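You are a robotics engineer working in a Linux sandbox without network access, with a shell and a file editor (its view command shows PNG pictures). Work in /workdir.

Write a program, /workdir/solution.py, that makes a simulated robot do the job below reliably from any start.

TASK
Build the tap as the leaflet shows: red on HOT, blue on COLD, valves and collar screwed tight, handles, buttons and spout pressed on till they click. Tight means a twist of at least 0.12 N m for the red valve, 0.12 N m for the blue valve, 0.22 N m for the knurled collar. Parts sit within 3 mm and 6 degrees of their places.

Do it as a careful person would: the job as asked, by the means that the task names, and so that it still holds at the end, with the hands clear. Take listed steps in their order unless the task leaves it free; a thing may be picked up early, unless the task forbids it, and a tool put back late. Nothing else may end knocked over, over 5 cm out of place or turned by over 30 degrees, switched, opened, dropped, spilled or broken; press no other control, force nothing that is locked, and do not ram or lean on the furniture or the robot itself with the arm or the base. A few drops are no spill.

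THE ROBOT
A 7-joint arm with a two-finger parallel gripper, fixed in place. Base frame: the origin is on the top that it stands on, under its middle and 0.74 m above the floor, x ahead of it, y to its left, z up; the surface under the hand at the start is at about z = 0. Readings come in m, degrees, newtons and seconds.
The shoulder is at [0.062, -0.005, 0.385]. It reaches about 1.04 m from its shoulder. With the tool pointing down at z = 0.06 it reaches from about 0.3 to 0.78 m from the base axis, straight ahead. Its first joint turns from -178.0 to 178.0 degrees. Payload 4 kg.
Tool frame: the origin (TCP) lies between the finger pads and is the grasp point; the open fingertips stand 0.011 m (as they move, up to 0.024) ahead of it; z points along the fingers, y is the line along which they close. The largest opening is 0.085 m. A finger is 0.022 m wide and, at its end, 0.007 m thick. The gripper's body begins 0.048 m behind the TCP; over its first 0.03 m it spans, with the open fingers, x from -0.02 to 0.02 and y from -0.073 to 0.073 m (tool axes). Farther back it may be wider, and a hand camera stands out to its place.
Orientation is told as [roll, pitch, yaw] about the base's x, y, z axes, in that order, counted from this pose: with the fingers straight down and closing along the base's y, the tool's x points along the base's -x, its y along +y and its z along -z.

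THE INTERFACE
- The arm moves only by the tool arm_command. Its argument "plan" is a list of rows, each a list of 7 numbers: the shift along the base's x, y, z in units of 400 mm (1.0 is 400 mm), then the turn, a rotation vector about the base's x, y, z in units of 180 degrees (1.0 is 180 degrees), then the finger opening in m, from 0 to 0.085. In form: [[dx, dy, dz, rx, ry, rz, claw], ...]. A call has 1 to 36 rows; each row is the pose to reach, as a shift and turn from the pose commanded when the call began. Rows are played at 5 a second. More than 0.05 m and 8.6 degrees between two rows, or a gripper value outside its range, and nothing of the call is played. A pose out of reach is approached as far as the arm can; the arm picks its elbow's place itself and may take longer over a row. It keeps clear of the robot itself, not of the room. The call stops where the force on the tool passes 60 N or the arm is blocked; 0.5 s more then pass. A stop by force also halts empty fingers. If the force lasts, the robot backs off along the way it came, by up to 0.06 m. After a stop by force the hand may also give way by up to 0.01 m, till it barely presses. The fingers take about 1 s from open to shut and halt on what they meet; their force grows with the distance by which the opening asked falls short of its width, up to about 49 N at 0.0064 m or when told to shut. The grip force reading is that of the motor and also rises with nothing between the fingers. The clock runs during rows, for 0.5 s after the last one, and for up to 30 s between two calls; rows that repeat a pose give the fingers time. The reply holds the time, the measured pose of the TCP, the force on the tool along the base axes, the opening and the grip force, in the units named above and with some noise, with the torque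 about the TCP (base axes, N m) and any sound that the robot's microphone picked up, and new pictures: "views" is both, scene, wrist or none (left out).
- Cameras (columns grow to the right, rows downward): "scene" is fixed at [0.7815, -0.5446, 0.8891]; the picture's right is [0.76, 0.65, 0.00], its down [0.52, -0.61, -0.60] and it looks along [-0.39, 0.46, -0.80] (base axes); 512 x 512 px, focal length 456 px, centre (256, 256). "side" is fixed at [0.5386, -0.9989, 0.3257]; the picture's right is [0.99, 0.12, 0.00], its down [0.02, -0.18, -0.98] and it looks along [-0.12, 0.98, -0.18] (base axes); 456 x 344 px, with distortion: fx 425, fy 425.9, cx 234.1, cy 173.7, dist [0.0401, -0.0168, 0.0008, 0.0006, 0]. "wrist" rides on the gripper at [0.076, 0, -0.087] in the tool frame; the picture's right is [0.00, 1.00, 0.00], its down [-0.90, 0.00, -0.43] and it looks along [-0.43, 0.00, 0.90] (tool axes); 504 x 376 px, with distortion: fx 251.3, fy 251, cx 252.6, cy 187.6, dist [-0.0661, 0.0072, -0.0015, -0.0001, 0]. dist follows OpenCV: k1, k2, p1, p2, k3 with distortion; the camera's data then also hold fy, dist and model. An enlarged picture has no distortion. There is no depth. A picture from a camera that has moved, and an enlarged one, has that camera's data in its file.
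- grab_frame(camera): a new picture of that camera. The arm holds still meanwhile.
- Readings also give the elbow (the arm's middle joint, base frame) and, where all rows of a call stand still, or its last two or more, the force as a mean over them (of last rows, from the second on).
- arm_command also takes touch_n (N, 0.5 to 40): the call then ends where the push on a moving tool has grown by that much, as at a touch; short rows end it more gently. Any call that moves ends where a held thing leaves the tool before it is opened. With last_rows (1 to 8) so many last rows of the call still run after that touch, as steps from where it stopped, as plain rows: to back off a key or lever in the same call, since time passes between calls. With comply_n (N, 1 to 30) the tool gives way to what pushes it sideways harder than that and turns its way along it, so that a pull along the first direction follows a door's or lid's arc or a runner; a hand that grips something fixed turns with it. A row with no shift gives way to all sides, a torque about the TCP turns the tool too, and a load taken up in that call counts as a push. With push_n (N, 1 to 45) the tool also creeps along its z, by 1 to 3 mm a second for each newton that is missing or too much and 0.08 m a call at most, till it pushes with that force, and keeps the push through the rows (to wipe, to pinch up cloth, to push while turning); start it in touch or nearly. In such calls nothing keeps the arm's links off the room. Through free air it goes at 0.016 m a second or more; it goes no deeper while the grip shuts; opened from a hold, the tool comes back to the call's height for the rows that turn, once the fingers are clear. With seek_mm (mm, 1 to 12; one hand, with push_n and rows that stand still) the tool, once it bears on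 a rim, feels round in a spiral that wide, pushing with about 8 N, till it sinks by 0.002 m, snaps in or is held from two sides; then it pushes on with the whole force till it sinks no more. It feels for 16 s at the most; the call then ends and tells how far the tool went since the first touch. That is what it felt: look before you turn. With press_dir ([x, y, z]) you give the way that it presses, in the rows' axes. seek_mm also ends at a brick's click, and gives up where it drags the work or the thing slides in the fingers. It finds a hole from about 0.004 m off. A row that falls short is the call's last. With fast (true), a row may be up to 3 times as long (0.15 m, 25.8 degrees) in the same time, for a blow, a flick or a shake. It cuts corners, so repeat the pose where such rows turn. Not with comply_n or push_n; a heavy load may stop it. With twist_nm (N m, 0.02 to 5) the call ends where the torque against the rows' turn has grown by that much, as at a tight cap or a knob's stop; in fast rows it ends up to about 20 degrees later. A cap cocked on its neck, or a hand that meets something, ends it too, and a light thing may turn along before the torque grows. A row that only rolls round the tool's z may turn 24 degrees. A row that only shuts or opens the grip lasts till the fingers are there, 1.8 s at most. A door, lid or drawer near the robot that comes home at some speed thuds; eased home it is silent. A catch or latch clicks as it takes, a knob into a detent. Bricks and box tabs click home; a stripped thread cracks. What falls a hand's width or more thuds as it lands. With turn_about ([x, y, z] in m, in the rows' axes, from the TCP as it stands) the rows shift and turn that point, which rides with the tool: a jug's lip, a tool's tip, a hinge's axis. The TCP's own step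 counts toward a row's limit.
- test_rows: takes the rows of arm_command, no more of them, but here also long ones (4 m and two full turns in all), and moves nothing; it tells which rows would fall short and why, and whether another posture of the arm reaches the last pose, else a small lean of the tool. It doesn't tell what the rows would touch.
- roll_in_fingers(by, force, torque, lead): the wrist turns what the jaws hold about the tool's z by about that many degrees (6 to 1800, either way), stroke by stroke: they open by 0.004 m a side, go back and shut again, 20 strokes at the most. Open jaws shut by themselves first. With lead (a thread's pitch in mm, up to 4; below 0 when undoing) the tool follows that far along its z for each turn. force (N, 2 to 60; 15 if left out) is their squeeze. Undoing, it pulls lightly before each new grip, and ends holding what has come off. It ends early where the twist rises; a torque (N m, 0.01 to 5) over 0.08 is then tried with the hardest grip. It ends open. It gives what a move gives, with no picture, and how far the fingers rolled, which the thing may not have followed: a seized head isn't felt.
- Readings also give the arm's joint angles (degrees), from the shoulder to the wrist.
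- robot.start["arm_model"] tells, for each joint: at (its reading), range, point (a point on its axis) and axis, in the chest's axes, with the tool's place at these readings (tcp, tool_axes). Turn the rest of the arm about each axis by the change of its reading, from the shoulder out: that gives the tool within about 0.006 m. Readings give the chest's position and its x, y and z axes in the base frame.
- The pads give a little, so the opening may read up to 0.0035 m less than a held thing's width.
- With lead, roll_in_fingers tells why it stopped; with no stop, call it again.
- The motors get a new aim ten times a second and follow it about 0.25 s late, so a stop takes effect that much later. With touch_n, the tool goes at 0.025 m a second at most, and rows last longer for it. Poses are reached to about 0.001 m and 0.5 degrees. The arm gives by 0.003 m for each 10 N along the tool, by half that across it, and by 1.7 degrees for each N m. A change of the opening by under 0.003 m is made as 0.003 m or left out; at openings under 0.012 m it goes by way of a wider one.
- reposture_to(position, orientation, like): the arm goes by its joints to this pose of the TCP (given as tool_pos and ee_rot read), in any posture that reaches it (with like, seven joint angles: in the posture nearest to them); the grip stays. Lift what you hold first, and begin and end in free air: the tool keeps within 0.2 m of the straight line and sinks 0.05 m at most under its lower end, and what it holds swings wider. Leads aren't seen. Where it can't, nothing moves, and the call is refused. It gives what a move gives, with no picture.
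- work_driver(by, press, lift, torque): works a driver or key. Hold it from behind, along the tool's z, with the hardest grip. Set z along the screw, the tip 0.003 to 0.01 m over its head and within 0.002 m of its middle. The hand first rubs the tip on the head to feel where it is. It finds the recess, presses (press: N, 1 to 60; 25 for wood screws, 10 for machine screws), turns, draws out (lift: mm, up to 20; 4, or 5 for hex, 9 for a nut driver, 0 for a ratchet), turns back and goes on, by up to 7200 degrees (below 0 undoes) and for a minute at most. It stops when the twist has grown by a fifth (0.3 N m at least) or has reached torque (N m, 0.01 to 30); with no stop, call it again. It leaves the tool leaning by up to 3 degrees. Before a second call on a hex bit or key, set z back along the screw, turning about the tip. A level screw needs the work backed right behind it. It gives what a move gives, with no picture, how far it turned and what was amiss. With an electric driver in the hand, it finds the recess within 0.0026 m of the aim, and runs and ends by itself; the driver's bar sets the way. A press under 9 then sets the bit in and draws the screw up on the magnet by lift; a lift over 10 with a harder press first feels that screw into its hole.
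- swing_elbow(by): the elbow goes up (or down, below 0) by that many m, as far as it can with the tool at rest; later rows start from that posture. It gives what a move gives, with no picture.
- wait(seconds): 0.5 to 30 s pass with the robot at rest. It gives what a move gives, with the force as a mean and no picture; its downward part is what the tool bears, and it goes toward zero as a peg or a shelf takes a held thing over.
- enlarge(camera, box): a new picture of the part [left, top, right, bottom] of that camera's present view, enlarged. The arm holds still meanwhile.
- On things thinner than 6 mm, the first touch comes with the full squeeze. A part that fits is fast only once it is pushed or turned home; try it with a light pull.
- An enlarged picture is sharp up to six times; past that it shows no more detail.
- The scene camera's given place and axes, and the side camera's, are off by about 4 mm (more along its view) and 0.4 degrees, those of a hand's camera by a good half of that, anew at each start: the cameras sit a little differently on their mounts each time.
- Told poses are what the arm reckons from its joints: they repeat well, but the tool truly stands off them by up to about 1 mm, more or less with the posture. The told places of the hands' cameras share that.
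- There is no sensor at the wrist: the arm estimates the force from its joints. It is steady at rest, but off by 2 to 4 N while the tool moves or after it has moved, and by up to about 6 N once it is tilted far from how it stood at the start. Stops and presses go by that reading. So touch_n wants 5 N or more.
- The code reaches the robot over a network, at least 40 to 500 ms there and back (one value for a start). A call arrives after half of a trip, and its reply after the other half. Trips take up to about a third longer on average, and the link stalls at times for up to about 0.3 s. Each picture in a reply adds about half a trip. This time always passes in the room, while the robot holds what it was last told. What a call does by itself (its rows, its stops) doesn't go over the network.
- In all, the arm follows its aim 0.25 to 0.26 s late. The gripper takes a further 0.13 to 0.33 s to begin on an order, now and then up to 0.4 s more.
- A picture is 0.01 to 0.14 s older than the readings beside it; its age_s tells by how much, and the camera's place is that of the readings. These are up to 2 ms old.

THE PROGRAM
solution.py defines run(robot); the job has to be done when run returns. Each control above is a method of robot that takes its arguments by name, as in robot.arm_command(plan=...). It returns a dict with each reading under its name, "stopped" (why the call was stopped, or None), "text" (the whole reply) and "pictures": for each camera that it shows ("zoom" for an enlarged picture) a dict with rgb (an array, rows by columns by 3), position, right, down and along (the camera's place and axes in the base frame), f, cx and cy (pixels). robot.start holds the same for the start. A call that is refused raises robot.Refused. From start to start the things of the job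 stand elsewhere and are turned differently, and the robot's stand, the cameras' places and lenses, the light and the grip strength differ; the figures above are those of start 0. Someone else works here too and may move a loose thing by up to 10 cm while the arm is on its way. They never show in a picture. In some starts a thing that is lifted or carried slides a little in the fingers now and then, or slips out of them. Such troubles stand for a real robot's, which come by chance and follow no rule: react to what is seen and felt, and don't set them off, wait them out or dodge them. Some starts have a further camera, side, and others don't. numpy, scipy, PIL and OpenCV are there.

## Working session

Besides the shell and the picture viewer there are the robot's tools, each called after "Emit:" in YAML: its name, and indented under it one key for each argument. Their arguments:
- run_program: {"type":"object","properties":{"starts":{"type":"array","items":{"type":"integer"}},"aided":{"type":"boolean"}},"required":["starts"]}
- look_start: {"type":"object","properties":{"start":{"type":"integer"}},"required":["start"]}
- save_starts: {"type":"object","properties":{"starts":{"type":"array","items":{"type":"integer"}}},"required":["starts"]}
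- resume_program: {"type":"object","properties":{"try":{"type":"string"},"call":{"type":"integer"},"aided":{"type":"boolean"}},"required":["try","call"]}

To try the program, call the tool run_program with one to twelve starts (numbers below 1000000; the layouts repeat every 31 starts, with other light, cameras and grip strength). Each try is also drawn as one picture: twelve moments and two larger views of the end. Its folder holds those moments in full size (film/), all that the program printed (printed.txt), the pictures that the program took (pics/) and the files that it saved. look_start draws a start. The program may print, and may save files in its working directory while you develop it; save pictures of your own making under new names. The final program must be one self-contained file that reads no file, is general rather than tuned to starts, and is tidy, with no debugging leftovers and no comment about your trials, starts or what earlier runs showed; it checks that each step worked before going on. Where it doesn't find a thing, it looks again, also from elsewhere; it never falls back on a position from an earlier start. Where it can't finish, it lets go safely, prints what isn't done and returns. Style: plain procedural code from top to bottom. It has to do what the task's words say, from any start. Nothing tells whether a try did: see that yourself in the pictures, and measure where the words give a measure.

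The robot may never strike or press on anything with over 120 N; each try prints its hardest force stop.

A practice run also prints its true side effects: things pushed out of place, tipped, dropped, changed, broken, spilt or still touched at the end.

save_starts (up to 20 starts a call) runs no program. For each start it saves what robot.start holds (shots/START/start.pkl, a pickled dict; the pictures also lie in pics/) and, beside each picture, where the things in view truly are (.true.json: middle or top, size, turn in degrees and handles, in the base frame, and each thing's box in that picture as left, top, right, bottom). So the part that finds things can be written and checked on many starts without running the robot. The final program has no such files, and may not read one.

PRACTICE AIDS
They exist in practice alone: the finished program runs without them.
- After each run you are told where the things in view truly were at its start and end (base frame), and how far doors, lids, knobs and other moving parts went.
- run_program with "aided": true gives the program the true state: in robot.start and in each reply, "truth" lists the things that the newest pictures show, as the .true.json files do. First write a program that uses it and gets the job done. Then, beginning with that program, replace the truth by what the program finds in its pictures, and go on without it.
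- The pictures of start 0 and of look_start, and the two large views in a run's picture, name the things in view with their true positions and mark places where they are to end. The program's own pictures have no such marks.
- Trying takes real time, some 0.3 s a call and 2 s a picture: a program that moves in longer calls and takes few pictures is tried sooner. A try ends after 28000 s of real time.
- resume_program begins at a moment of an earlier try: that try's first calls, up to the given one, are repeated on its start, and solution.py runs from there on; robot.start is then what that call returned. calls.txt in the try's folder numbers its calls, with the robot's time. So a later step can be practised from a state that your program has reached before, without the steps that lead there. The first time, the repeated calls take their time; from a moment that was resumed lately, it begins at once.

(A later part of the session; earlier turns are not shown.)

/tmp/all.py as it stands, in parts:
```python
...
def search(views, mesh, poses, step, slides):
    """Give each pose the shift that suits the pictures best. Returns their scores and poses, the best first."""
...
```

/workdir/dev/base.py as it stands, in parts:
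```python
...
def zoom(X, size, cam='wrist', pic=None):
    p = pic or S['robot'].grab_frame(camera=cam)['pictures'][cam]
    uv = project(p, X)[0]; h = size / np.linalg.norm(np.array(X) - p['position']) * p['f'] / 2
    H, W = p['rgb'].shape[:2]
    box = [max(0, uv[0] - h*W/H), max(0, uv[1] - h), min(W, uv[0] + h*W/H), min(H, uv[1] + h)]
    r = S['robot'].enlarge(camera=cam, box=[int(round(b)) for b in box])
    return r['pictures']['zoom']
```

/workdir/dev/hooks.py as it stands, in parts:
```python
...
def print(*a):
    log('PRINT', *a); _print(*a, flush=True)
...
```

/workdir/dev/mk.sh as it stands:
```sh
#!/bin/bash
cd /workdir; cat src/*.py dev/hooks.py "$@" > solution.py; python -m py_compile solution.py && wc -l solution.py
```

```bash
cd /workdir && python - <<'E'
from PIL import Image, ImageDraw
import glob
fs=sorted(glob.glob('runs/066_start213/pics/*zoom.png'))
sel=[f for f in fs if int(f.split('/')[-1][:3])<=31]
W=6; s=256
im=Image.new('RGB',(W*s,((len(sel)+W-1)//W)*s))
for i,f in enumerate(sel):
    p=Image.open(f).convert('RGB').resize((s,s)); d=ImageDraw.Draw(p); d.text((3,3),f.split('/')[-1],fill='yellow')
    im.paste(p,((i%W)*s,(i//W)*s))
im.save('/tmp/m213.png')
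E
cat dev/rep.py | head -50; cat src/b_see.py
```

```text
def rep(j, like=True, tag=''):
    tool = tool_pose(j)
    o = Rotation.from_matrix(tool[:3, :3] * [-1, 1, -1]).as_euler('xyz', degrees=True)
    try:
        r = now.robot.reposture_to(position=tool[:3, 3].tolist(), orientation=o.tolist(), **({'like': list(map(float, j))} if like else {}))
        tag or print('ok', np.round(tool[:3, 3], 3), j, '->', np.round(r['joint angles']), r['stopped'], r['time']); return True
    except now.robot.Refused as e:
        print(tag, 'REF', np.round(tool[:3, 3], 3), j); return False


# ---------------------------------------------------------------- pictures

def camera_pose(picture):
    pose = shift(picture['position'])
    axes = np.array([picture['right'], picture['down'], picture['along']], float).T
    pose[:3, :3] = Rotation.from_matrix(axes).as_matrix()
    return pose


def pixels(view, points):
    local = carry(inverse(view.pose), points)
    return view.f * local[..., :2] / np.maximum(local[..., 2:], 1e-3) + view.centre


def rays(view, uv):
    return np.c_[(uv - view.centre) / view.f, np.ones(len(uv))]


def on_level(view, uv, height):
    way = rays(view, uv) @ view.pose[:3, :3].T
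    return view.pose[:3, 3] + way * (height - view.pose[2, 3]) / np.minimum(way[:, 2:], -1e-3)


def in_picture(view, uv, border=0):
    return ((uv >= border) & (uv < np.array(view.rgb.shape[1::-1]) - border)).all(-1)


def gradient_tensor(rgb):
    smooth = cv2.GaussianBlur(rgb.astype(np.float32), (0, 0), 0.9)
    gx, gy = cv2.Sobel(smooth, -1, 1, 0) / 8, cv2.Sobel(smooth, -1, 0, 1) / 8
    return np.dstack([(gx * gx - gy * gy).sum(2), 2 * (gx * gy).sum(2)])


def cast(view, mesh, uv):
    """Depth and paint of the mesh's nearest face at each pixel."""
    local = placed(mesh, inverse(view.pose))
    reach = (local['normals'] * local['faces'][:, 0]).sum(1)
    corners = view.f * local['faces'][..., :2] / np.maximum(local['faces'][..., 2:], 1e-3) + view.centre
    keep = (reach < 0) & (corners.max(1) >= uv.min(0)).all(1) & (corners.min(1) <= uv.max(0)).all(1)
    corners, span = corners[keep], np.roll(corners[keep], -1, axis=1) - corners[keep]
    lines = np.stack([span[..., 1], -span[..., 0],
                      span[..., 0] * corners[..., 1] - span[..., 1] * corners[..., 0]], 0).transpose(2, 0, 1)
    inside = (np.c_[uv, np.ones(len(uv))] @ lines >= -1e-6).all(0)
    slope = rays(view, uv) @ local['normals'][keep].T
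    depth = np.c_[np.where(inside, reach[keep] / np.minimum(slope, -1e-9), np.inf), np.full(len(uv), 1e3)]
    return depth.min(1), np.append(local['paint'][keep], BACKGROUND)[depth.argmin(1)]


def contour(view, mesh, spacing, cover=None):
    """Points on the edges of a mesh that the camera can see, and their normals in the picture."""
    edges = mesh['edges']
    facing = np.einsum('eij,ej->ei', mesh['sides'], view.pose[:3, 3] - edges.mean(1)) > 0
    edges = edges[np.where(mesh['sharp'], facing.any(1), facing[:, 0] != facing[:, 1])]
    ends = pixels(view, edges)
    run = np.append(0, np.cumsum(np.minimum(norm(ends[:, 1] - ends[:, 0]), 1000)))
    along = np.interp(np.arange(spacing / 2, run[-1], spacing), run, np.arange(len(run)))
    index = along.astype(int)
    points = edges[index, 0] + (edges[index, 1] - edges[index, 0]) * (along - index)[:, None]
    normals = unit(ends[index, 1] - ends[index, 0])[:, ::-1] * [1, -1]
    uv = pixels(view, points)
    seen = in_picture(view, uv, 3)
    if seen.any():
        depth = cast(view, joined(mesh, cover) if cover else mesh, uv[seen])[0]
        seen[seen] = carry(inverse(view.pose), points[seen])[:, 2] < depth + 0.4 * MM
    return points[seen], normals[seen]


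def edge_offsets(view, uv, normals, width):
    """For each contour point, how far along its normal the picture has an edge, and how surely."""
    steps = np.arange(-int(2.5 * width) - 2, int(2.5 * width) + 3)
    at = (uv[:, None] + normals[:, None] * steps[:, None] - 0.5).astype(np.float32)
    tensor = cv2.remap(view.tensor, at, None, cv2.INTER_LINEAR)
    nx, ny = normals[:, :1], normals[:, 1:]
    aligned = tensor[..., 0] * (nx * nx - ny * ny) + tensor[..., 1] * 2 * nx * ny
    strength = np.sqrt(np.maximum(aligned, 0))
    before, here, after = strength[:, :-2], strength[:, 1:-1], strength[:, 2:]
    peak = (here > before) & (here >= after) & (aligned > 0.7 * norm(tensor))[:, 1:-1]
    offsets = steps[1:-1] + np.clip(0.5 * (before - after) / np.minimum(before + after - 2 * here, -1e-6), -1, 1)
    weights = peak * ramp(here, view.grain, 3 * view.grain) * np.exp(-0.5 * (offsets / width) ** 2)
    return (weights * offsets).sum(1) / (weights.sum(1) + 1e-9), weights.max(1)


def fit(views, mesh, pose, play, start=2 * MM, axes=np.eye(4), others=(), sway=(0, 0, 0, 0, 0, 0)):
    """Move a mesh till its edges lie on those in the pictures.

    play is how far it may be off: three shifts and three turns, along the given axes. sway is the same
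    for the camera on its mount. Returns the pose and the share of the contour that was found.
    """
    scale = np.array([*play, *sway]) * np.tile(np.repeat([1, math.pi / 180], 3), 2)
    middle = middle_of(mesh)
    covers = [joined(view.arm, *others) for view in views]
    moved = np.zeros(12)
    for blur in np.geomspace(start, 0.15 * MM, 6):
        outlines = [contour(view, placed(mesh, pose), 4, cover) for view, cover in zip(views, covers)]
        outlines = [(view, carry(inverse(pose), points), normals)
                    for view, (points, normals) in zip(views, outlines) if len(points) > 10]
        if not outlines:
            return pose, 0.0
        for _ in range(4):
            pivot = carry(pose, middle)
            matrix, target, found = np.eye(12), -moved, []
            for view, points, normals in outlines:
                points = carry(pose, points)
                uv, local = pixels(view, points), carry(inverse(view.pose), points)
                width = max(blur * view.f / local[:, 2].mean(), 1.0)
                offsets, weights = edge_offsets(view, uv, normals, width)
                seen = np.c_[normals * view.f, -((uv - view.centre) * normals).sum(1)] / local[:, 2:]
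                push = seen @ view.pose[:3, :3].T
                rows = np.c_[push @ axes[:3, :3], np.cross(points - pivot, push) @ axes[:3, :3],
                             -seen, -np.cross(local, seen)] * scale / width
                matrix = matrix + 0.1 * (rows.T * weights) @ rows
                target = target + 0.1 * (rows.T * weights) @ offsets / width
                found.append(weights)
            step = np.linalg.solve(matrix, target)
            moved = moved + step
            slide, spin, camera_slide, camera_spin = (step * scale).reshape(4, 3)
            pose = shift(axes[:3, :3] @ slide) @ turn_about(pivot, axes[:3, :3] @ spin, 180 / math.pi) @ pose
            for view in views:
                view.pose = view.pose @ shift(camera_slide) @ turn(camera_spin, 180 / math.pi)
    return pose, float(np.concatenate(found).mean())


def new_view(picture, pose, grey, arm):
    tensor = gradient_tensor(picture['rgb'])
    grain = max(1.5, 2.5 * math.sqrt(np.percentile(norm(tensor), 30)))
    return SimpleNamespace(rgb=picture['rgb'], pose=pose, f=picture['f'], tensor=tensor, grain=grain, grey=grey,
                           centre=np.array([picture['cx'], picture['cy']], float), arm=arm, layers={},
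                           clear=np.ones(tensor.shape[:2], np.float32))


def common_colour(rgb):
    return np.median(np.log(rgb[rgb.max(2) > 70] + 12.0), axis=0)


def hide(view, mesh, border, spared=()):
    """Mark what a mesh covers in the picture, and so many pixels round it, as telling nothing."""
    local = placed(mesh, inverse(view.pose))
    front = ((local['normals'] * local['faces'][:, 0]).sum(1) < 0) & (local['faces'][..., 2] > 0.01).all(1)
    covered = np.zeros(view.clear.shape, np.uint8)
    for corners in np.round(8 * pixels(view, mesh['faces'][front & ~np.isin(mesh['paint'], spared)]) - 4):
        cv2.fillConvexPoly(covered, corners.astype(np.int32), 1, shift=3)
    view.clear[cv2.dilate(covered, None, iterations=border) > 0] = 0


def evidence(rgb, grey, pixel_size):
    """Layers from -1 to 1: for each paint how far a pixel speaks for it, then the direction of edges."""
    r, g, b = np.moveaxis(np.log(rgb.astype(np.float32) + 12) - grey, 2, 0)
    lit = ramp(np.maximum(r, b), -1.6, -1.2)
    red, blue = lit * ramp(r - 1.25 * g + 0.25 * b, 0.2, 0.4), lit * ramp(b - r, 0.25, 0.55)
    warm = lit * ramp(r - b, 0.08, 0.24) * ramp(r - g, -0.03, 0.03) * (1 - red)
    gold = warm * ramp(g - b, 0.25, 0.5)
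    surround = np.log(cv2.medianBlur(rgb[..., 1], min(int(0.04 / pixel_size), 60) * 2 + 1) + 12.0) - grey[1]
    white = ramp(g - surround, 0.04, 0.22) * (1 - ramp(r - b, 0.12, 0.24))
    tensor = gradient_tensor(rgb)
    strength = np.sqrt(norm(tensor))
    edges = tensor * (ramp(strength, 2, 10) / (strength ** 2 + 1e-6))[..., None]
    printed = ramp(cv2.blur(ramp(strength, 3, 8), (7, 7)), 0.2, 0.6) * (1 - gold)
    paints = [warm + gold, 2 * red, 2 * blue, 2 * white, 2 * warm - gold, 2 * printed,
              np.maximum(2 - warm - gold - 2 * red - 2 * blue, 0), 1 + 0 * g]
    return np.dstack([np.dstack(paints) - 1, edges]).astype(np.float32)


def layers_at(view, point, step):
    """The picture's evidence at about one pixel for each step at that point, and its scale."""
    pixel_size = norm(point - view.pose[:3, 3]) / view.f
    scale = min(1.0, 2 ** (round(2 * math.log2(pixel_size / step)) / 2))
    if scale not in view.layers:
        small = cv2.resize(view.rgb, None, fx=scale, fy=scale, interpolation=cv2.INTER_AREA)
        view.layers[scale] = evidence(small, view.grey, pixel_size / scale)
    clear = cv2.resize(view.clear, None, fx=scale, fy=scale, interpolation=cv2.INTER_AREA)
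    return np.pad(view.layers[scale] * clear[..., None], ((1, 1), (1, 1), (0, 0))), scale


def paint_samples(view, mesh, count, cover=None):
    """Points spread over what the camera sees of a mesh and just round it, with their paints."""
    corners = pixels(view, mesh['faces'].reshape(-1, 3))
    low, high = corners.min(0), corners.max(0)
    spacing = math.sqrt((high - low).prod() / count)
    grid = np.stack(np.meshgrid(*[np.arange(a - 1.5 * spacing, b + 2 * spacing, spacing)
                                  for a, b in zip(low, high)]), axis=-1)
    uv = grid.reshape(-1, 2)
    shaded = (mesh['paint'] == WHITE) & (mesh['normals'][:, 2] < 0.6)
    depth, paints = cast(view, dict(mesh, paint=np.where(shaded, PLAIN, mesh['paint'])), uv)
    on = paints != BACKGROUND
    keep = cv2.dilate(on.reshape(grid.shape[:2]).astype(np.uint8), None, iterations=2).ravel() > 0
    depth[~on] = depth[on].max(initial=0.01)
    if cover:
        keep &= cast(view, cover, uv)[0] > depth
    keep &= paints != PLAIN
    return carry(view.pose, rays(view, uv) * depth[:, None])[keep], paints[keep]


def grid(step, reach, rise=0):
    """Shifts in steps, so far each way over the table and so far up and down."""
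    flat, upright = [np.arange(-int(far / step), int(far / step) + 1) * step for far in (reach, rise)]
    return np.stack(np.meshgrid(flat, flat, upright), axis=-1).reshape(-1, 3)


def agreement(view, layers, scale, mesh, slides):
    """For each shift of a mesh, how well its paints and edges agree with a picture's evidence."""
    rim, normals = contour(view, mesh, 2 / scale)
    if len(rim) < 8:
        return np.zeros(len(slides))
    spots, paints = paint_samples(view, mesh, 130)
    lens = np.array([[view.f * scale, 0, view.centre[0] * scale + 1], [0, view.f * scale, view.centre[1] * scale + 1],
                     [0, 0, 1]]) @ view.pose[:3, :3].T
    points = np.concatenate([spots, rim]) - view.pose[:3, 3]
    u, v, w = (lens @ points.T).astype(np.float32)[..., None] + (lens @ slides.T).astype(np.float32)[:, None]
    cells = (np.clip(v / w, 0, len(layers) - 1).astype(int) * layers.shape[1]
             + np.clip(u / w, 0, layers.shape[1] - 1).astype(int)) * layers.shape[2]
    weights = 1 / np.bincount(paints)[paints] / len(set(paints))
    colour = weights @ layers.take(cells[:len(spots)] + paints[:, None])
    nx, ny = normals.T
    on_rim = cells[len(spots):]
    edges = (nx * nx - ny * ny) @ layers.take(on_rim + 8) + 2 * nx * ny @ layers.take(on_rim + 9)
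    return 0.3 * colour + 0.7 * edges / len(rim)


def best_first(matches):
    return sorted(matches, key=lambda match: -match[0])


def search(views, mesh, poses, step, slides):
    """Give each pose the shift that suits the pictures best. Returns their scores and poses, the best first."""
    sheets = [(view, *layers_at(view, carry(poses[0], middle_of(mesh)), step)) for view in views]
    matches = []
    for pose in poses:
        scores = np.mean([agreement(*sheet, placed(mesh, pose), slides) for sheet in sheets], axis=0)
        matches.append((scores.max(), shift(slides[scores.argmax()]) @ pose))
    return best_first(matches)


def best_match(views, thing, poses, step, reach):
    return search(views, thing.rough, poses, step, grid(step, reach))[0]


def blobs(view, paint, height, step, spacing, within):
    """Places at that height, the strongest first, where the picture shows a paint."""
    layers, scale = layers_at(view, on_level(view, np.array([view.rgb.shape[1::-1]]) / 2, height)[0], step)
    strength = cv2.GaussianBlur(np.maximum(layers[..., paint], 0), (0, 0), 1.5)
    rows, columns = np.nonzero(strength > 0.1)
    points = on_level(view, (np.c_[columns, rows] - 0.5) / scale, height)[np.argsort(-strength[rows, columns])]
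    points, places = points[within(points)], []
    while len(points):
        places.append(points[0])
        points = points[norm(points - points[0]) > spacing]
    return places


def colour_match(view, mesh, others=()):
    """From 0 to 1, how well the least fitting of a mesh's paints shows in the picture."""
    layers, scale = layers_at(view, middle_of(mesh), MM)
    spots, paints = paint_samples(view, mesh, 500, joined(view.arm, *others))
    uv = pixels(view, spots)
    seen = in_picture(view, uv, 1) & (paints != BACKGROUND)
    columns, rows = (uv[seen] * scale + 1).astype(int).T
    values, paints = layers[rows, columns, paints[seen]], paints[seen]
    return min([(1 + values[paints == p].mean()) / 2 for p in set(paints) if (paints == p).sum() > 5], default=0)


def letter_turn(view, button, paint):
    """By how many degrees a button must be turned about its axis for x to be its letter's right, and how surely."""
    x, y = np.meshgrid(*[np.arange(-5.5, 5.55, 0.1)] * 2)
    if paint == RED:
        ink = (abs(x) < 3.3) & (abs(y) < 4) & ((abs(x) > 1.6) | (abs(y) < 0.7))
    else:
        ink = (abs(np.hypot(x, y) - 2.9) < 0.75) & ((x < 0) | (abs(y) > 1.2))
    letter = cv2.GaussianBlur(ink.astype(np.float32), (0, 0), 2)[8:-8, 8:-8]
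    face, green = np.dstack([x, y, 16 + 0 * x]) * MM, view.rgb[..., 1].astype(np.float32)
    scores = []
    for degrees in range(-180, 180):
        uv = pixels(view, carry(button @ turn(Z, degrees), face)) - 0.5
        patch = cv2.remap(green, uv.astype(np.float32), None, cv2.INTER_LINEAR)
        scores.append(cv2.matchTemplate(patch, letter, cv2.TM_CCOEFF_NORMED).max())
    return int(np.argmax(scores)) - 180, max(scores)


def ink_share(view, labels):
    """How much of the labels' places shows their colours."""
    layers, scale = layers_at(view, middle_of(labels), 0.5 * MM)
    spots, paints = paint_samples(view, labels, 6000)
    uv = pixels(view, spots)
    seen = in_picture(view, uv, 1) & (paints != BACKGROUND)
    columns, rows = (uv[seen] * scale + 1).astype(int).T
    return np.maximum(layers[rows, columns, paints[seen]], 0).sum() / max(seen.sum(), 1)
```

View /tmp/m213.png

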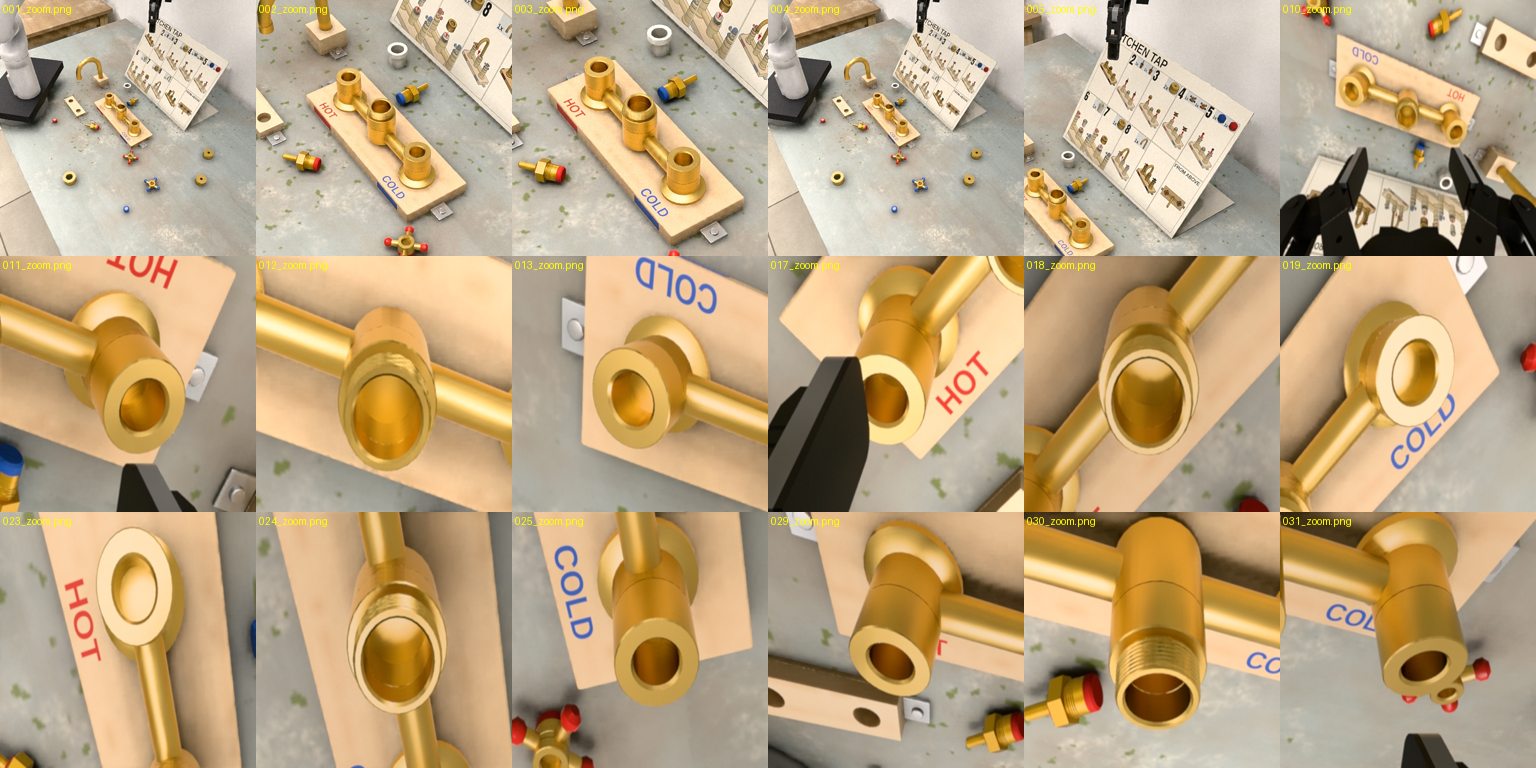

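```bash
cd /workdir && cat dev/r_see.py && dev/mk.sh dev/r_see.py; awk '{printf "%s:%s:%s ", $1,$2,substr($4,1,5)} END{print ""}' runs/066_start210/calls.txt | tr ' ' '\n' | sed -n 255,345p | tr '\n' ' '; python - <<'E'
from PIL import Image, ImageDraw
import glob
fs=sorted(glob.glob('runs/066_start210/pics/*zoom.png'))
print(len(fs))
sel=fs[-42:-12]
W=8; s=192
im=Image.new('RGB',(W*s,((len(sel)+W-1)//W)*s))
for i,f in enumerate(sel):
    p=Image.open(f).convert('RGB').resize((s,s)); d=ImageDraw.Draw(p); d.text((3,3),f.split('/')[-1],fill='yellow')
    im.paste(p,((i%W)*s,(i//W)*s))
im.save('/tmp/m210.png')
E
```

```text
def run(robot):
    begin(robot)
    _D.save = False
    truth = {}
    def note(r):
        for t in r.get('truth', []) or []: truth[(t['name'], tuple(np.round(t['centre'], 2)))] = t
    note(robot.start)
    g = robot.enlarge
    class P(_Proxy):
        def __getattr__(s, n):
            f = _Proxy.__getattr__(s, n)
            if n != 'enlarge': return f
            def h(**k):
                r = f(**k); note(r); return r
            return h
    now.robot = P(robot)
    if globals().get('FORCE'):
        old = globals()['find_in']
        globals()['find_in'] = lambda camera, wanted: None if camera == 'scene' and wanted and wanted[0].kind == 'tap' else old(camera, wanted)
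    try:
        get_to_know_the_table()
    except Mishap as m:
        print('MISHAP', m); return
    _dump('00')
    out = []
    for t in (now.leaflet, *now.parts):
        key = {'valve': t.name.split(' on')[0], 'shroud': 'shroud', 'handle': t.name.split()[0] + ' cross', 'button': t.name.split()[0] + ' index', 'liner': 'liner', 'collar': 'collar', 'spout': 'swan', 'leaflet': 'leaflet'}[t.kind]
        c = [v for v in truth.values() if key in v['name']]
        if t.pose is None: out.append(t.name + ' MISSING'); continue
        e = min((norm((centre_of(t) - v['centre'])[:2]) for v in c), default=-0.001)
        if e > (0.025 if t.kind == 'leaflet' else 0.007): out.append('%s %.0f' % (t.name, e / MM))
    out += [t.name + ' MISSING' for t in (now.rack, now.holder) if t.pose is None]
    sp = inverse(now.tap.pose) @ now.parts[-1].pose if now.parts[-1].pose is not None else np.eye(4)
    print('SEE', out, 'spout at', np.round(sp[:2, 3] / MM), 'calls', _D.calls)
2072 solution.py
255:629.9:arm_c 256:631.9:arm_c 257:633.4:arm_c 258:634.8:arm_c 259:635.8:arm_c 260:638.1:repos 261:639.1:arm_c 262:639.3:enlar 263:639.7:enlar 264:641.5:arm_c 265:643.1:arm_c 266:644.7:arm_c 267:646.0:arm_c 268:647.4:arm_c 269:648.6:arm_c 270:648.8:enlar 271:651.5:arm_c 272:652.5:arm_c 273:655.7:arm_c 274:656.8:arm_c 275:658.6:arm_c 276:659.6:arm_c 277:659.8:enlar 278:663.5:arm_c 279:666.0:repos 280:668.4:repos 281:669.7:arm_c 282:670.0:enlar 283:671.6:arm_c 284:673.6:arm_c 285:675.1:arm_c 286:676.7:arm_c 287:678.1:arm_c 288:684.6:repos 289:685.6:arm_c 290:685.8:enlar 291:686.3:enlar 292:688.1:arm_c 293:689.7:arm_c 294:691.1:arm_c 295:692.4:arm_c 296:694.0:arm_c 297:695.2:arm_c 298:695.5:enlar 299:698.1:arm_c 300:699.0:arm_c 301:702.2:arm_c 302:703.4:arm_c 303:705.1:arm_c 304:706.1:arm_c 305:706.4:enlar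 306:708.9:arm_c 307:711.9:repos 308:713.0:arm_c 309:713.3:enlar 310:715.1:arm_c 311:717.1:repos 312:718.1:arm_c 313:718.4:enlar 314:720.3:arm_c 315:722.0:arm_c 316:724.0:arm_c 317:726.1:arm_c 318:727.5:arm_c 319:729.5:arm_c 320:732.0:repos 321:732.9:arm_c 322:733.2:enlar 323:733.6:enlar 324:734.9:arm_c 325:735.9:arm_c 326:737.8:arm_c 327:738.8:arm_c 328:740.8:arm_c 329:742.2:arm_c 330:743.7:arm_c 331:744.6:arm_c 332:744.9:enlar 333:746.8:arm_c 334:747.8:arm_c 335:751.0:arm_c 336:752.3:arm_c 337:753.8:arm_c 338:754.8:arm_c 339:755.1:enlar 340:757.0:arm_c 341:759.5:repos 342:760.4:arm_c 343:760.7:enlar 344:761.9:arm_c 345:762.8:arm_c 112
```

Emit:
run_program:
  starts: [213]
  aided: true

```text
start 213: the program ran to its end; ended at 63 s after 42 calls; force stops 0; side effects: none; picture: runs/067_start213/film.png
truly, at the start (base frame, m): valve shroud middle [0.774, -0.101, 0.01], turned -138.0 degrees; valve shroud middle [0.751, -0.214, 0.01], turned 157.0 degrees; white spout liner middle [0.417, 0.191, 0.016], turned 69.0 degrees; red valve middle [0.325, -0.054, 0.012], turned -96.0 degrees; red cross handle middle [0.502, -0.171, 0.011], turned 91.0 degrees; red index button middle [0.17, -0.053, 0.008], turned 60.0 degrees; blue valve middle [0.458, 0.116, 0.012], turned 137.0 degrees; blue cross handle middle [0.592, -0.264, 0.011], turned -22.0 degrees; blue index button middle [0.526, -0.362, 0.008], turned 132.0 degrees; knurled collar middle [0.318, -0.295, 0.012], turned -6.0 degrees; swan neck spout middle [0.252, 0.182, 0.081], turned -45.0 degrees; leaflet middle [0.6, 0.213, 0.133], turned -44.0 degrees
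truly, at the end (base frame, m): valve shroud middle [0.774, -0.101, 0.01], turned -138.0 degrees; valve shroud middle [0.751, -0.214, 0.01], turned 157.0 degrees; white spout liner middle [0.417, 0.191, 0.016], turned 69.0 degrees; red valve middle [0.325, -0.054, 0.012], turned -96.0 degrees; red cross handle middle [0.502, -0.171, 0.011], turned 91.0 degrees; red index button middle [0.17, -0.053, 0.008], turned 60.0 degrees; blue valve middle [0.458, 0.116, 0.012], turned 137.0 degrees; blue cross handle middle [0.592, -0.264, 0.011], turned -22.0 degrees; blue index button middle [0.526, -0.362, 0.008], turned 132.0 degrees; knurled collar middle [0.318, -0.295, 0.012], turned -6.0 degrees; swan neck spout middle [0.252, 0.182, 0.081], turned -45.0 degrees; leaflet middle [0.6, 0.213, 0.133], turned -44.0 degrees
SEE [] spout at [-252.   52.] calls 42
```

View /tmp/m210.png

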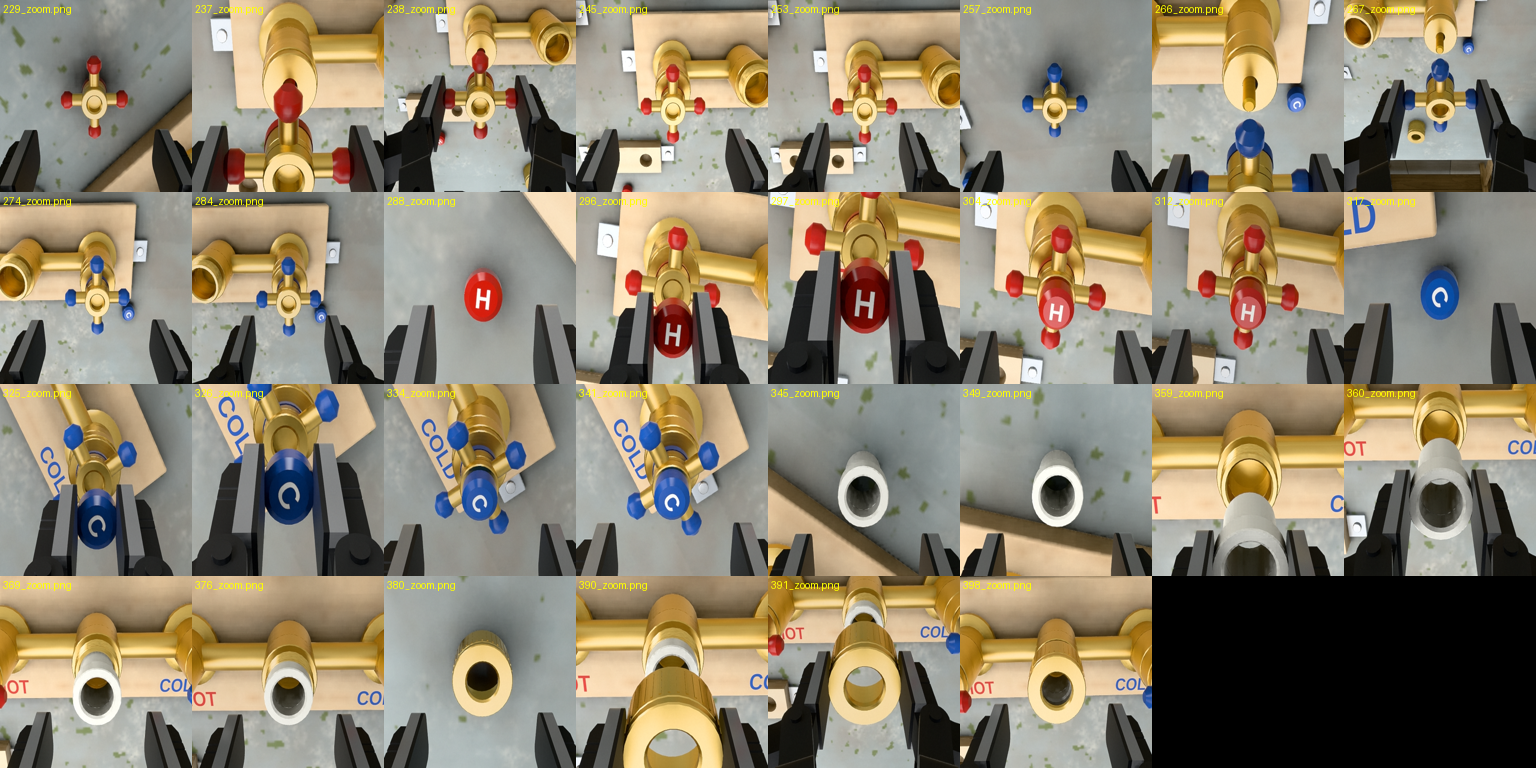

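```bash
cd /workdir && grep -E "fit|camera|like" runs/067_start213/log.txt | head -9 | cut -c24-200; python - <<'E'
import glob,re
v=[]
for f in sorted(glob.glob('runs/0[4-6]*/log.txt')):
    L=open(f).read().split('\n')
    for i,l in enumerate(L):
        if 'camera wrist' in l:
            m=re.search(r'edges (\S+) moved (.*)',L[i-1])
            if m: v.append((float(m.group(1)),f.split('/')[1],m.group(2)))
            break
v.sort(); print(len(v)); print(*v[:10],sep='\n'); print([x[0] for x in v[::10]])
E
cat runs/066_start213/pics/011_zoom.json | tr -d '\n ' | cut -c1-500; echo; grep -n -A22 "^def take_readings" src/d_arm.py; grep -n -A26 "^def command" src/d_arm.py
cat > solution.py <<'E'
def show(r):
    print(' | '.join(l for l in r['text'].split('\n') if not l.startswith(('chest', 'elbow', 'joint'))))
    for t in r.get('truth', []):
        if 'red' in t['name']: print('   ', t['name'], t['centre'], t['foot_top_z'], t['tilt'], t['yaw'])
def run(robot):
    show(robot.start)
    for f in (30, 45, 45):
        show(robot.arm_command(plan=[[0, 0, 0, 0, 0, 0, 0]] * 12, push_n=f, press_dir=[0, 0, -1], views='both'))
    show(robot.arm_command(plan=[[0, 0, 0.1, 0, 0, 0, 0]], views='both'))
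E
```

```text
]       fit #0 c2 edges 0.66 moved [ 1.6 -7.2  8.8] [ 0.   0.  -0.4]
]     like scene tap 0.66 (432.0 13.0 8.8 | yaw 134.6 tilt 0.0)
]       fit #0 c5 edges 0.72 moved [-1.2  1.5 -1. ] [ 0.1 -0.   0.6]
]     like scene leaflet 0.66 (-31.7 269.0 -1.0 | yaw 0.6 tilt 0.1)
]       fit #0 c9 edges 0.60 moved [2.6 3.1 0. ] [0.  0.  0.6]
]   camera wrist [-0.24    4.0569  1.8019] [-0.0322  0.0095 -0.2418] tap [0.4316 0.0086 0.    ] -44.778572772037776 [0. 0. 1.]
]       fit #0 c27 edges 0.63 moved [0. 0. 0.] [0. 0. 0.]
]   camera scene [2.8352 6.4888 3.979 ] [-0.1218 -0.1908 -0.4922] tap [0.4316 0.0086 0.    ] -44.778572772037776 [0. 0. 1.]
]       fit #0 c29 edges 0.69 moved [-2.2  0.2 -1. ] [ 0.  -0.   0.7]
123
(0.57, '061_start184', '[ 1.4 -0.8  0. ] [0. 0. 0.]')
(0.6, '052_start131', '[-0.   2.3  0. ] [ 0.   0.  -0.1]')
(0.6, '060_start1006', '[-1.9  4.4  0. ] [0.  0.  0.5]')
(0.6, '061_start183', '[ 1.  -0.1  0. ] [ 0.   0.  -0.3]')
(0.6, '067_start213', '[2.6 3.1 0. ] [0.  0.  0.6]')
(0.61, '051_start105', '[-0.8 -0.   0. ] [ 0.   0.  -0.9]')
(0.61, '056_start111', '[-0.7  2.7  0. ] [ 0.   0.  -0.7]')
(0.61, '056_start149', '[ 0.2 -0.7  0. ] [0.  0.  0.7]')
(0.61, '058_start162', '[ 3.  -0.3  0. ] [ 0.  0. -0.]')
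(0.62, '053_start138', '[0.8 1.6 0. ] [ 0.   0.  -1.1]')
[0.57, 0.62, 0.64, 0.65, 0.67, 0.67, 0.68, 0.69, 0.7, 0.7, 0.72, 0.72, 0.73]
{"position":[0.3967,-0.0538,0.2461],"right":[-0.8842,0.4669,0.0043],"down":[0.4228,0.7967,0.432],"along":[0.1983,0.3838,-0.9019],"f":870.6,"cx":-82.2,"cy":189.1,"age_s":0.045}

108:def take_readings(reply):
109-    now.tool = shift(reply['tool_pos'])
110-    now.tool[:3, :3] = Rotation.from_euler('xyz', reply['ee_rot'], degrees=True).as_matrix() * [-1, 1, -1]
111-    now.joints, now.force = np.array(reply['joint angles']), np.array(reply['force'])
112-    now.width, now.stop = min(reply['gripper_width'], 0.085), reply['stopped']
113-    for sound in re.findall('snap|click|pop', str(reply.get('heard'))):
114-        now.clicked = sound != 'pop'
115-
116-
117-def miss(goal):
118-    """How far the fingers are from where they would be in that pose."""
119-    return norm(goal[:3, 3] - now.tool[:3, 3]) + 0.03 * math.radians(norm(turn_between(now.tool, goal)))
120-
121-
122-def command(control, aim=None, **arguments):
123-    """Call a control. Rows count from the pose last commanded, so that is kept track of as now.aim."""
124-    try:
125-        take_readings(getattr(now.robot, control)(**arguments))
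126-    except now.robot.Refused as refusal:
127-        raise Mishap(f'{control} was refused: {refusal}')
128-    if aim is None or now.stop or miss(aim) > 3 * MM:
129-        now.aim, now.aim_weight = now.tool, 0
130-    else:
122:def command(control, aim=None, **arguments):
123-    """Call a control. Rows count from the pose last commanded, so that is kept track of as now.aim."""
124-    try:
125-        take_readings(getattr(now.robot, control)(**arguments))
126-    except now.robot.Refused as refusal:
127-        raise Mishap(f'{control} was refused: {refusal}')
128-    if aim is None or now.stop or miss(aim) > 3 * MM:
129-        now.aim, now.aim_weight = now.tool, 0
130-    else:
131-        now.aim_weight = 8 if control == 'reposture_to' else now.aim_weight + 1
132-        now.aim = shift((now.tool[:3, 3] - aim[:3, 3]) / now.aim_weight) @ aim
133-
134-
135-def stand_still():
136-    command('arm_command', now.aim, plan=[[0, 0, 0, 0, 0, 0, now.opening]])
137-
138-
139-def push_down(force, **options):
140-    """Open fingers spread a little under the load, and are left so lest they drag what they bear on."""
141-    command('arm_command', plan=[[0, 0, 0, 0, 0, 0, now.opening]] * 12, push_n=force, press_dir=[0, 0, -1], **options)
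142-    if now.opening:
143-        now.opening = now.width
144-
145-
146-def set_fingers(opening):
147-    if abs(opening - now.opening) > MM:
148-        now.opening = float(min(opening, 0.085))
```

Emit:
resume_program:
  try: "066_start210"
  call: 273
  aided: true

```text
start 210: the program ran to its end; ended at 668 s after 4 calls; force stops 0; side effects: none; picture: runs/068_start210/film.png
truly, at the start (base frame, m): valve shroud middle [0.357, 0.077, 0.01], turned -64.0 degrees; valve shroud middle [0.176, 0.429, 0.01], turned -24.0 degrees; white spout liner middle [0.393, 0.567, 0.016], turned -47.0 degrees; red valve middle [0.116, 0.56, 0.012], turned 17.0 degrees; red cross handle middle [0.422, 0.447, 0.011], turned -131.0 degrees; red index button middle [0.124, 0.675, 0.008], turned -52.0 degrees; blue valve middle [0.237, 0.558, 0.012], turned 144.0 degrees; blue cross handle middle [0.321, 0.247, 0.011], turned -96.0 degrees; blue index button middle [0.237, 0.361, 0.008], turned -155.0 degrees; knurled collar middle [0.038, 0.47, 0.012], turned -87.0 degrees; swan neck spout middle [0.307, 0.75, 0.081], turned -90.0 degrees; leaflet middle [0.609, 0.415, 0.133], turned -99.0 degrees
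truly, at the end (base frame, m): valve shroud middle [0.311, 0.409, 0.08], turned -60.0 degrees; valve shroud middle [0.311, 0.589, 0.08], turned -78.0 degrees; white spout liner middle [0.393, 0.567, 0.016], turned -47.0 degrees; red valve middle [0.31, 0.59, 0.078], turned 118.0 degrees; red cross handle middle [0.31, 0.59, 0.104], turned -90.0 degrees; red index button middle [0.311, 0.59, 0.12], turned -93.0 degrees; blue valve middle [0.31, 0.41, 0.078], turned 76.0 degrees; blue cross handle middle [0.31, 0.41, 0.104], turned -90.0 degrees; blue index button middle [0.237, 0.361, 0.008], turned -155.0 degrees; knurled collar middle [0.038, 0.47, 0.012], turned -87.0 degrees; swan neck spout middle [0.307, 0.75, 0.081], turned -90.0 degrees; leaflet middle [0.609, 0.415, 0.133], turned -99.0 degrees
time: 655.7 | tool_pos: [0.3104, 0.5903, 0.1498] | ee_rot: [-0.4, 0.0, -172.0] | force: [-4.4, -10.6, 30.0] | mean force: [-3.34, -8.06, 23.7] | ft_torque: [-0.24, -0.03, 0.32] | gripper_width: 0.0 | finger_force: 34.9 | heard: snap
    red valve [0.31, 0.59, 0.078] [0.05, 0.106] 0 118.0
    red cross handle [0.31, 0.59, 0.104] [0.093, 0.116] 0 -90.0
    red index button [0.311, 0.59, 0.12] [0.112, 0.127] 0 -92.0
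time: 658.8 | tool_pos: [0.3104, 0.5904, 0.1498] | ee_rot: [-0.4, 0.0, -172.0] | force: [-4.5, -10.4, 29.9] | mean force: [-4.44, -10.5, 29.99] | ft_torque: [-0.22, -0.06, 0.33] | gripper_width: 0.0 | finger_force: 35.2
    red valve [0.31, 0.59, 0.078] [0.05, 0.106] 0 118.0
    red cross handle [0.31, 0.59, 0.104] [0.093, 0.116] 0 -90.0
    red index button [0.311, 0.59, 0.12] [0.112, 0.127] 0 -92.0
time: 662.3 | tool_pos: [0.3103, 0.5905, 0.1497] | ee_rot: [-0.4, 0.0, -172.0] | force: [-7.1, -17.4, 44.8] | mean force: [-6.92, -17.03, 43.72] | ft_torque: [-0.4, 0.04, 0.33] | gripper_width: 0.0 | finger_force: 35.4
    red valve [0.31, 0.59, 0.078] [0.05, 0.106] 0 118.0
    red cross handle [0.31, 0.59, 0.104] [0.093, 0.116] 0 -90.0
    red index button [0.311, 0.59, 0.12] [0.112, 0.127] 1 -92.0
time: 665.7 | tool_pos: [0.3103, 0.5906, 0.1497] | ee_rot: [-0.4, 0.0, -172.0] | force: [-7.1, -17.4, 44.8] | mean force: [-7.13, -17.54, 45.01] | ft_torque: [-0.41, 0.05, 0.33] | gripper_width: 0.0 | finger_force: 34.9
    red valve [0.31, 0.59, 0.078] [0.05, 0.106] 0 118.0
    red cross handle [0.31, 0.59, 0.104] [0.093, 0.116] 0 -90.0
    red index button [0.311, 0.59, 0.12] [0.112, 0.127] 1 -93.0
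time: 667.7 | tool_pos: [0.31, 0.589, 0.16] | ee_rot: [-0.1, 0.0, -172.1] | force: [0.7, 0.9, -0.9] | ft_torque: [-0.13, -0.11, 0.05] | gripper_width: 0.0 | finger_force: 36.2
    red valve [0.31, 0.59, 0.078] [0.05, 0.106] 0 118.0
    red cross handle [0.31, 0.59, 0.104] [0.093, 0.115] 0 -90.0
    red index button [0.311, 0.59, 0.12] [0.112, 0.127] 0 -93.0
```

```bash
cd /workdir && python - <<'E'
import glob,re,collections
rows=[]
for f in sorted(glob.glob('runs/0[2-6]*/log.txt')):
    L=open(f).read().split('\n')
    part=None
    for i,l in enumerate(L):
        if '=== install' in l: part=l.split('install ')[1]
        if 'FASTEN' in l and 'button' in l:
            ps=[]
            j=i-1
            while j>0 and 'INSPECT' not in L[j]:
                if 'push_n' in L[j]: ps.append(L[j])
                j-=1
            ps=ps[::-1]
            pre=re.search(r'\((.*)\)',L[j]).group(1)
            post=next((re.search(r'\((.*)\)',x).group(1) for x in L[i:i+40] if 'INSPECT' in x),None)
            true=next((x.split('TRUE')[1] for x in L[i:i+30] if 'TRUE' in x and 'button' in x),'')
            z=float(re.search(r'\((\S+) (\S+) (\S+) \|',l).group(3))
            rows.append((z,f.split('/')[1],part[:3],'True' in l,[(re.search(r'F \[([^\]]*)\]',p).group(1).split(),p.split('>>')[1].strip() if '>>' in p else '') for p in ps],pre,post,true))
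print(len(rows))
print(collections.Counter((r[3],tuple(p[1] for p in r[4])) for r in rows).most_common())
print(sorted(collections.Counter(round(r[0]*4)/4 for r in rows).items()))
print('post z',sorted(collections.Counter(round(float(r[6].split()[2])*2)/2 for r in rows if r[6]).items()))
rows.sort(key=lambda r:r[0])
for r in rows[-7:]+rows[100:102]: print(r)
import numpy as np
lat=sorted(round(float(np.hypot(*map(float,r[4][0][0][:2]))),1) for r in rows if r[4]); print('lateral',lat[::20],lat[-8:])
E
grep -n -A8 "def button_mesh" src/a_geo.py; grep -n -A12 "def handle_mesh" src/a_geo.py; grep -n -A8 "^def settle" src/d_arm.py
```

```text
249
[((True, ('heard: snap',)), 245), ((True, ('',)), 3), ((True, ('', '', '')), 1)]
[(109.5, 5), (109.75, 2), (110.0, 22), (110.25, 38), (110.5, 77), (110.75, 45), (111.0, 31), (111.25, 16), (111.5, 3), (111.75, 5), (112.0, 2), (112.25, 2), (112.5, 1)]
post z [(109.0, 8), (109.5, 20), (110.0, 72), (110.5, 114), (111.0, 31), (111.5, 3), (112.0, 1)]
(111.7, '038_start42', 'blu', True, [(['-10.1', '-6.2', '30.9'], 'heard: snap')], '89.9 -0.2 111.3 | yaw 3.8 tilt 0.1', '89.6 -0.6 110.9 | yaw 2.4 tilt 0.3', ' blue index button [ 90.3  -1.6 118.8] yaw 2 tilt 0')
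(111.7, '050_start28', 'blu', True, [(['-5.8', '-3.4', '30.2'], 'heard: snap')], '90.3 -0.1 111.2 | yaw 1.0 tilt 0.1', '90.2 -0.0 110.2 | yaw 0.4 tilt 0.2', '')
(111.9, '053_start143', 'red', True, [(['-7.3', '-2.6', '29.1'], '')], '-89.7 -0.2 111.4 | yaw -0.4 tilt 0.1', '-89.5 -0.3 111.6 | yaw -0.3 tilt 0.1', '')
(112.1, '050_start28', 'red', True, [(['-2.6', '-1.3', '29.9'], 'heard: snap')], '-90.0 0.2 111.6 | yaw -0.2 tilt 0.4', '-90.0 0.2 110.3 | yaw -1.1 tilt 0.4', '')
(112.3, '029_start8', 'red', True, [(['-6.1', '0.4', '14.7'], 'heard: snap')], '-90.0 0.2 111.4 | yaw 178.0 tilt 0.3', '-90.4 0.5 111.8 | yaw 177.1 tilt 0.3', ' red index button [-91.6   2.6 120.7] yaw 177 tilt 0')
(112.3, '050_start105', 'blu', True, [(['-10.6', '-6.1', '29.5'], 'heard: snap')], '90.5 0.2 111.6 | yaw 0.9 tilt 0.1', '90.3 -0.1 110.1 | yaw 1.6 tilt 0.2', '')
(112.4, '050_start105', 'red', True, [(['-8.3', '-6.4', '31.'], 'heard: snap')], '-90.2 -0.2 111.3 | yaw 0.8 tilt 0.3', '-89.7 0.2 110.6 | yaw 0.6 tilt 0.1', '')
(110.5, '053_start147', 'blu', True, [(['-9.', '2.1', '30.8'], 'heard: snap')], '89.6 0.2 111.4 | yaw -3.1 tilt 0.6', '89.6 0.0 110.3 | yaw -2.9 tilt 0.7', '')
(110.5, '056_start112', 'blu', True, [(['-8.2', '1.', '29.4'], 'heard: snap')], '89.6 -0.2 111.6 | yaw 1.0 tilt 0.2', '89.8 0.0 110.3 | yaw 2.1 tilt 0.3', '')
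lateral [1.2, 4.2, 5.6, 6.3, 6.9, 7.7, 8.5, 9.0, 9.6, 10.1, 11.0, 11.7, 13.4] [13.5, 13.5, 13.5, 14.1, 14.8, 15.1, 15.3, 15.7]
159:def button_mesh(colour, facets):
160-    peg = painted(PLAIN, (0, 0), (4.8, 0), (5.7, 1))
161-    return turned(peg + painted(colour, (5.7, 5.4), (9.46, 5.4), (9.46, 13.4), (7, 16), (0, 16)), facets)
162-
163-
164-def liner_mesh(_, facets):
165-    outside = painted(WHITE, (10.8, 0), (12.9, 0), (12.9, 22.6), (16, 22.6), (16, 31.2), (12.1, 31.2))
166-    return turned(outside + painted(PLAIN, (10.8, 30.15), (10.8, 0)), facets)
167-
150:def handle_mesh(colour, facets):
151-    hub = (painted(PLAIN, (0, 12), (4.3, 12)) + painted(colour, (4.3, 0), (11, 0))
152-           + painted(BRASS, (11, 5.6), (11, 21.1), (10.55, 22), (6.9, 22), (6.3, 20.5), (6.3, 15), (0, 15)))
153-    arm = painted(BRASS, (4.15, 10.3)) + painted(colour, (4.15, 19.1), (5.85, 22.25), (5.85, 26), (2.85, 29), (0, 29))
154-    arms = [placed(turned(arm, facets // 2), turn(Z, yaw) @ shift(0, 0, 14 * MM) @ turn(Y, 90))
155-            for yaw in range(0, 360, 90)]
156-    return joined(turned(hub, facets), *arms)
157-
158-
159-def button_mesh(colour, facets):
160-    peg = painted(PLAIN, (0, 0), (4.8, 0), (5.7, 1))
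161-    return turned(peg + painted(colour, (5.7, 5.4), (9.46, 5.4), (9.46, 13.4), (7, 16), (0, 16)), facets)
162-
167:def settle(goal):
168-    for _ in range(3):
169-        move(goal)
170-        if miss(goal) < MM:
171-            return
172-    if miss(goal) > 3 * MM:
173-        raise Mishap('the hand does not get to its place')
174-
175-
```

```bash
cd /workdir && cat > solution.py <<'E'
def show(r, tag=''):
    print(tag, r['tool_pos'], r['force'], r['gripper_width'], r.get('heard'), r['stopped'], [(t['centre'], t['foot_top_z'], t['tilt']) for t in r.get('truth', []) if 'red index' in t['name']])
def run(robot):
    def go(dz, w, n=1, **k):
        return robot.arm_command(plan=[[0, 0, dz / 400 * (i + 1) / n, 0, 0, 0, w] for i in range(n)], views='wrist', **k)
    show(go(25, 0), 'up'); r = go(0, 0.035); show(r, 'open')
    r = go((0.1415 - r['tool_pos'][2]) * 1000, 0.035, 8, touch_n=10); show(r, 'down')
    show(go(0, 0), 'grip')
    for i in range(9):
        r = go(1.0, 0); show(r, 'pull')
        if r.get('heard'): break
    show(go(0, 0.035), 'open')
    show(go(30, 0.035), 'up')
    r = go(0, 0)
    r = go((0.156 - r['tool_pos'][2]) * 1000, 0); show(r, 'over')
    show(robot.arm_command(plan=[[0, 0, 0, 0, 0, 0, 0]] * 12, push_n=30, press_dir=[0, 0, -1], views='wrist'), 'press')
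    show(go(30, 0), 'up')
E
```

```text
(no output)
```

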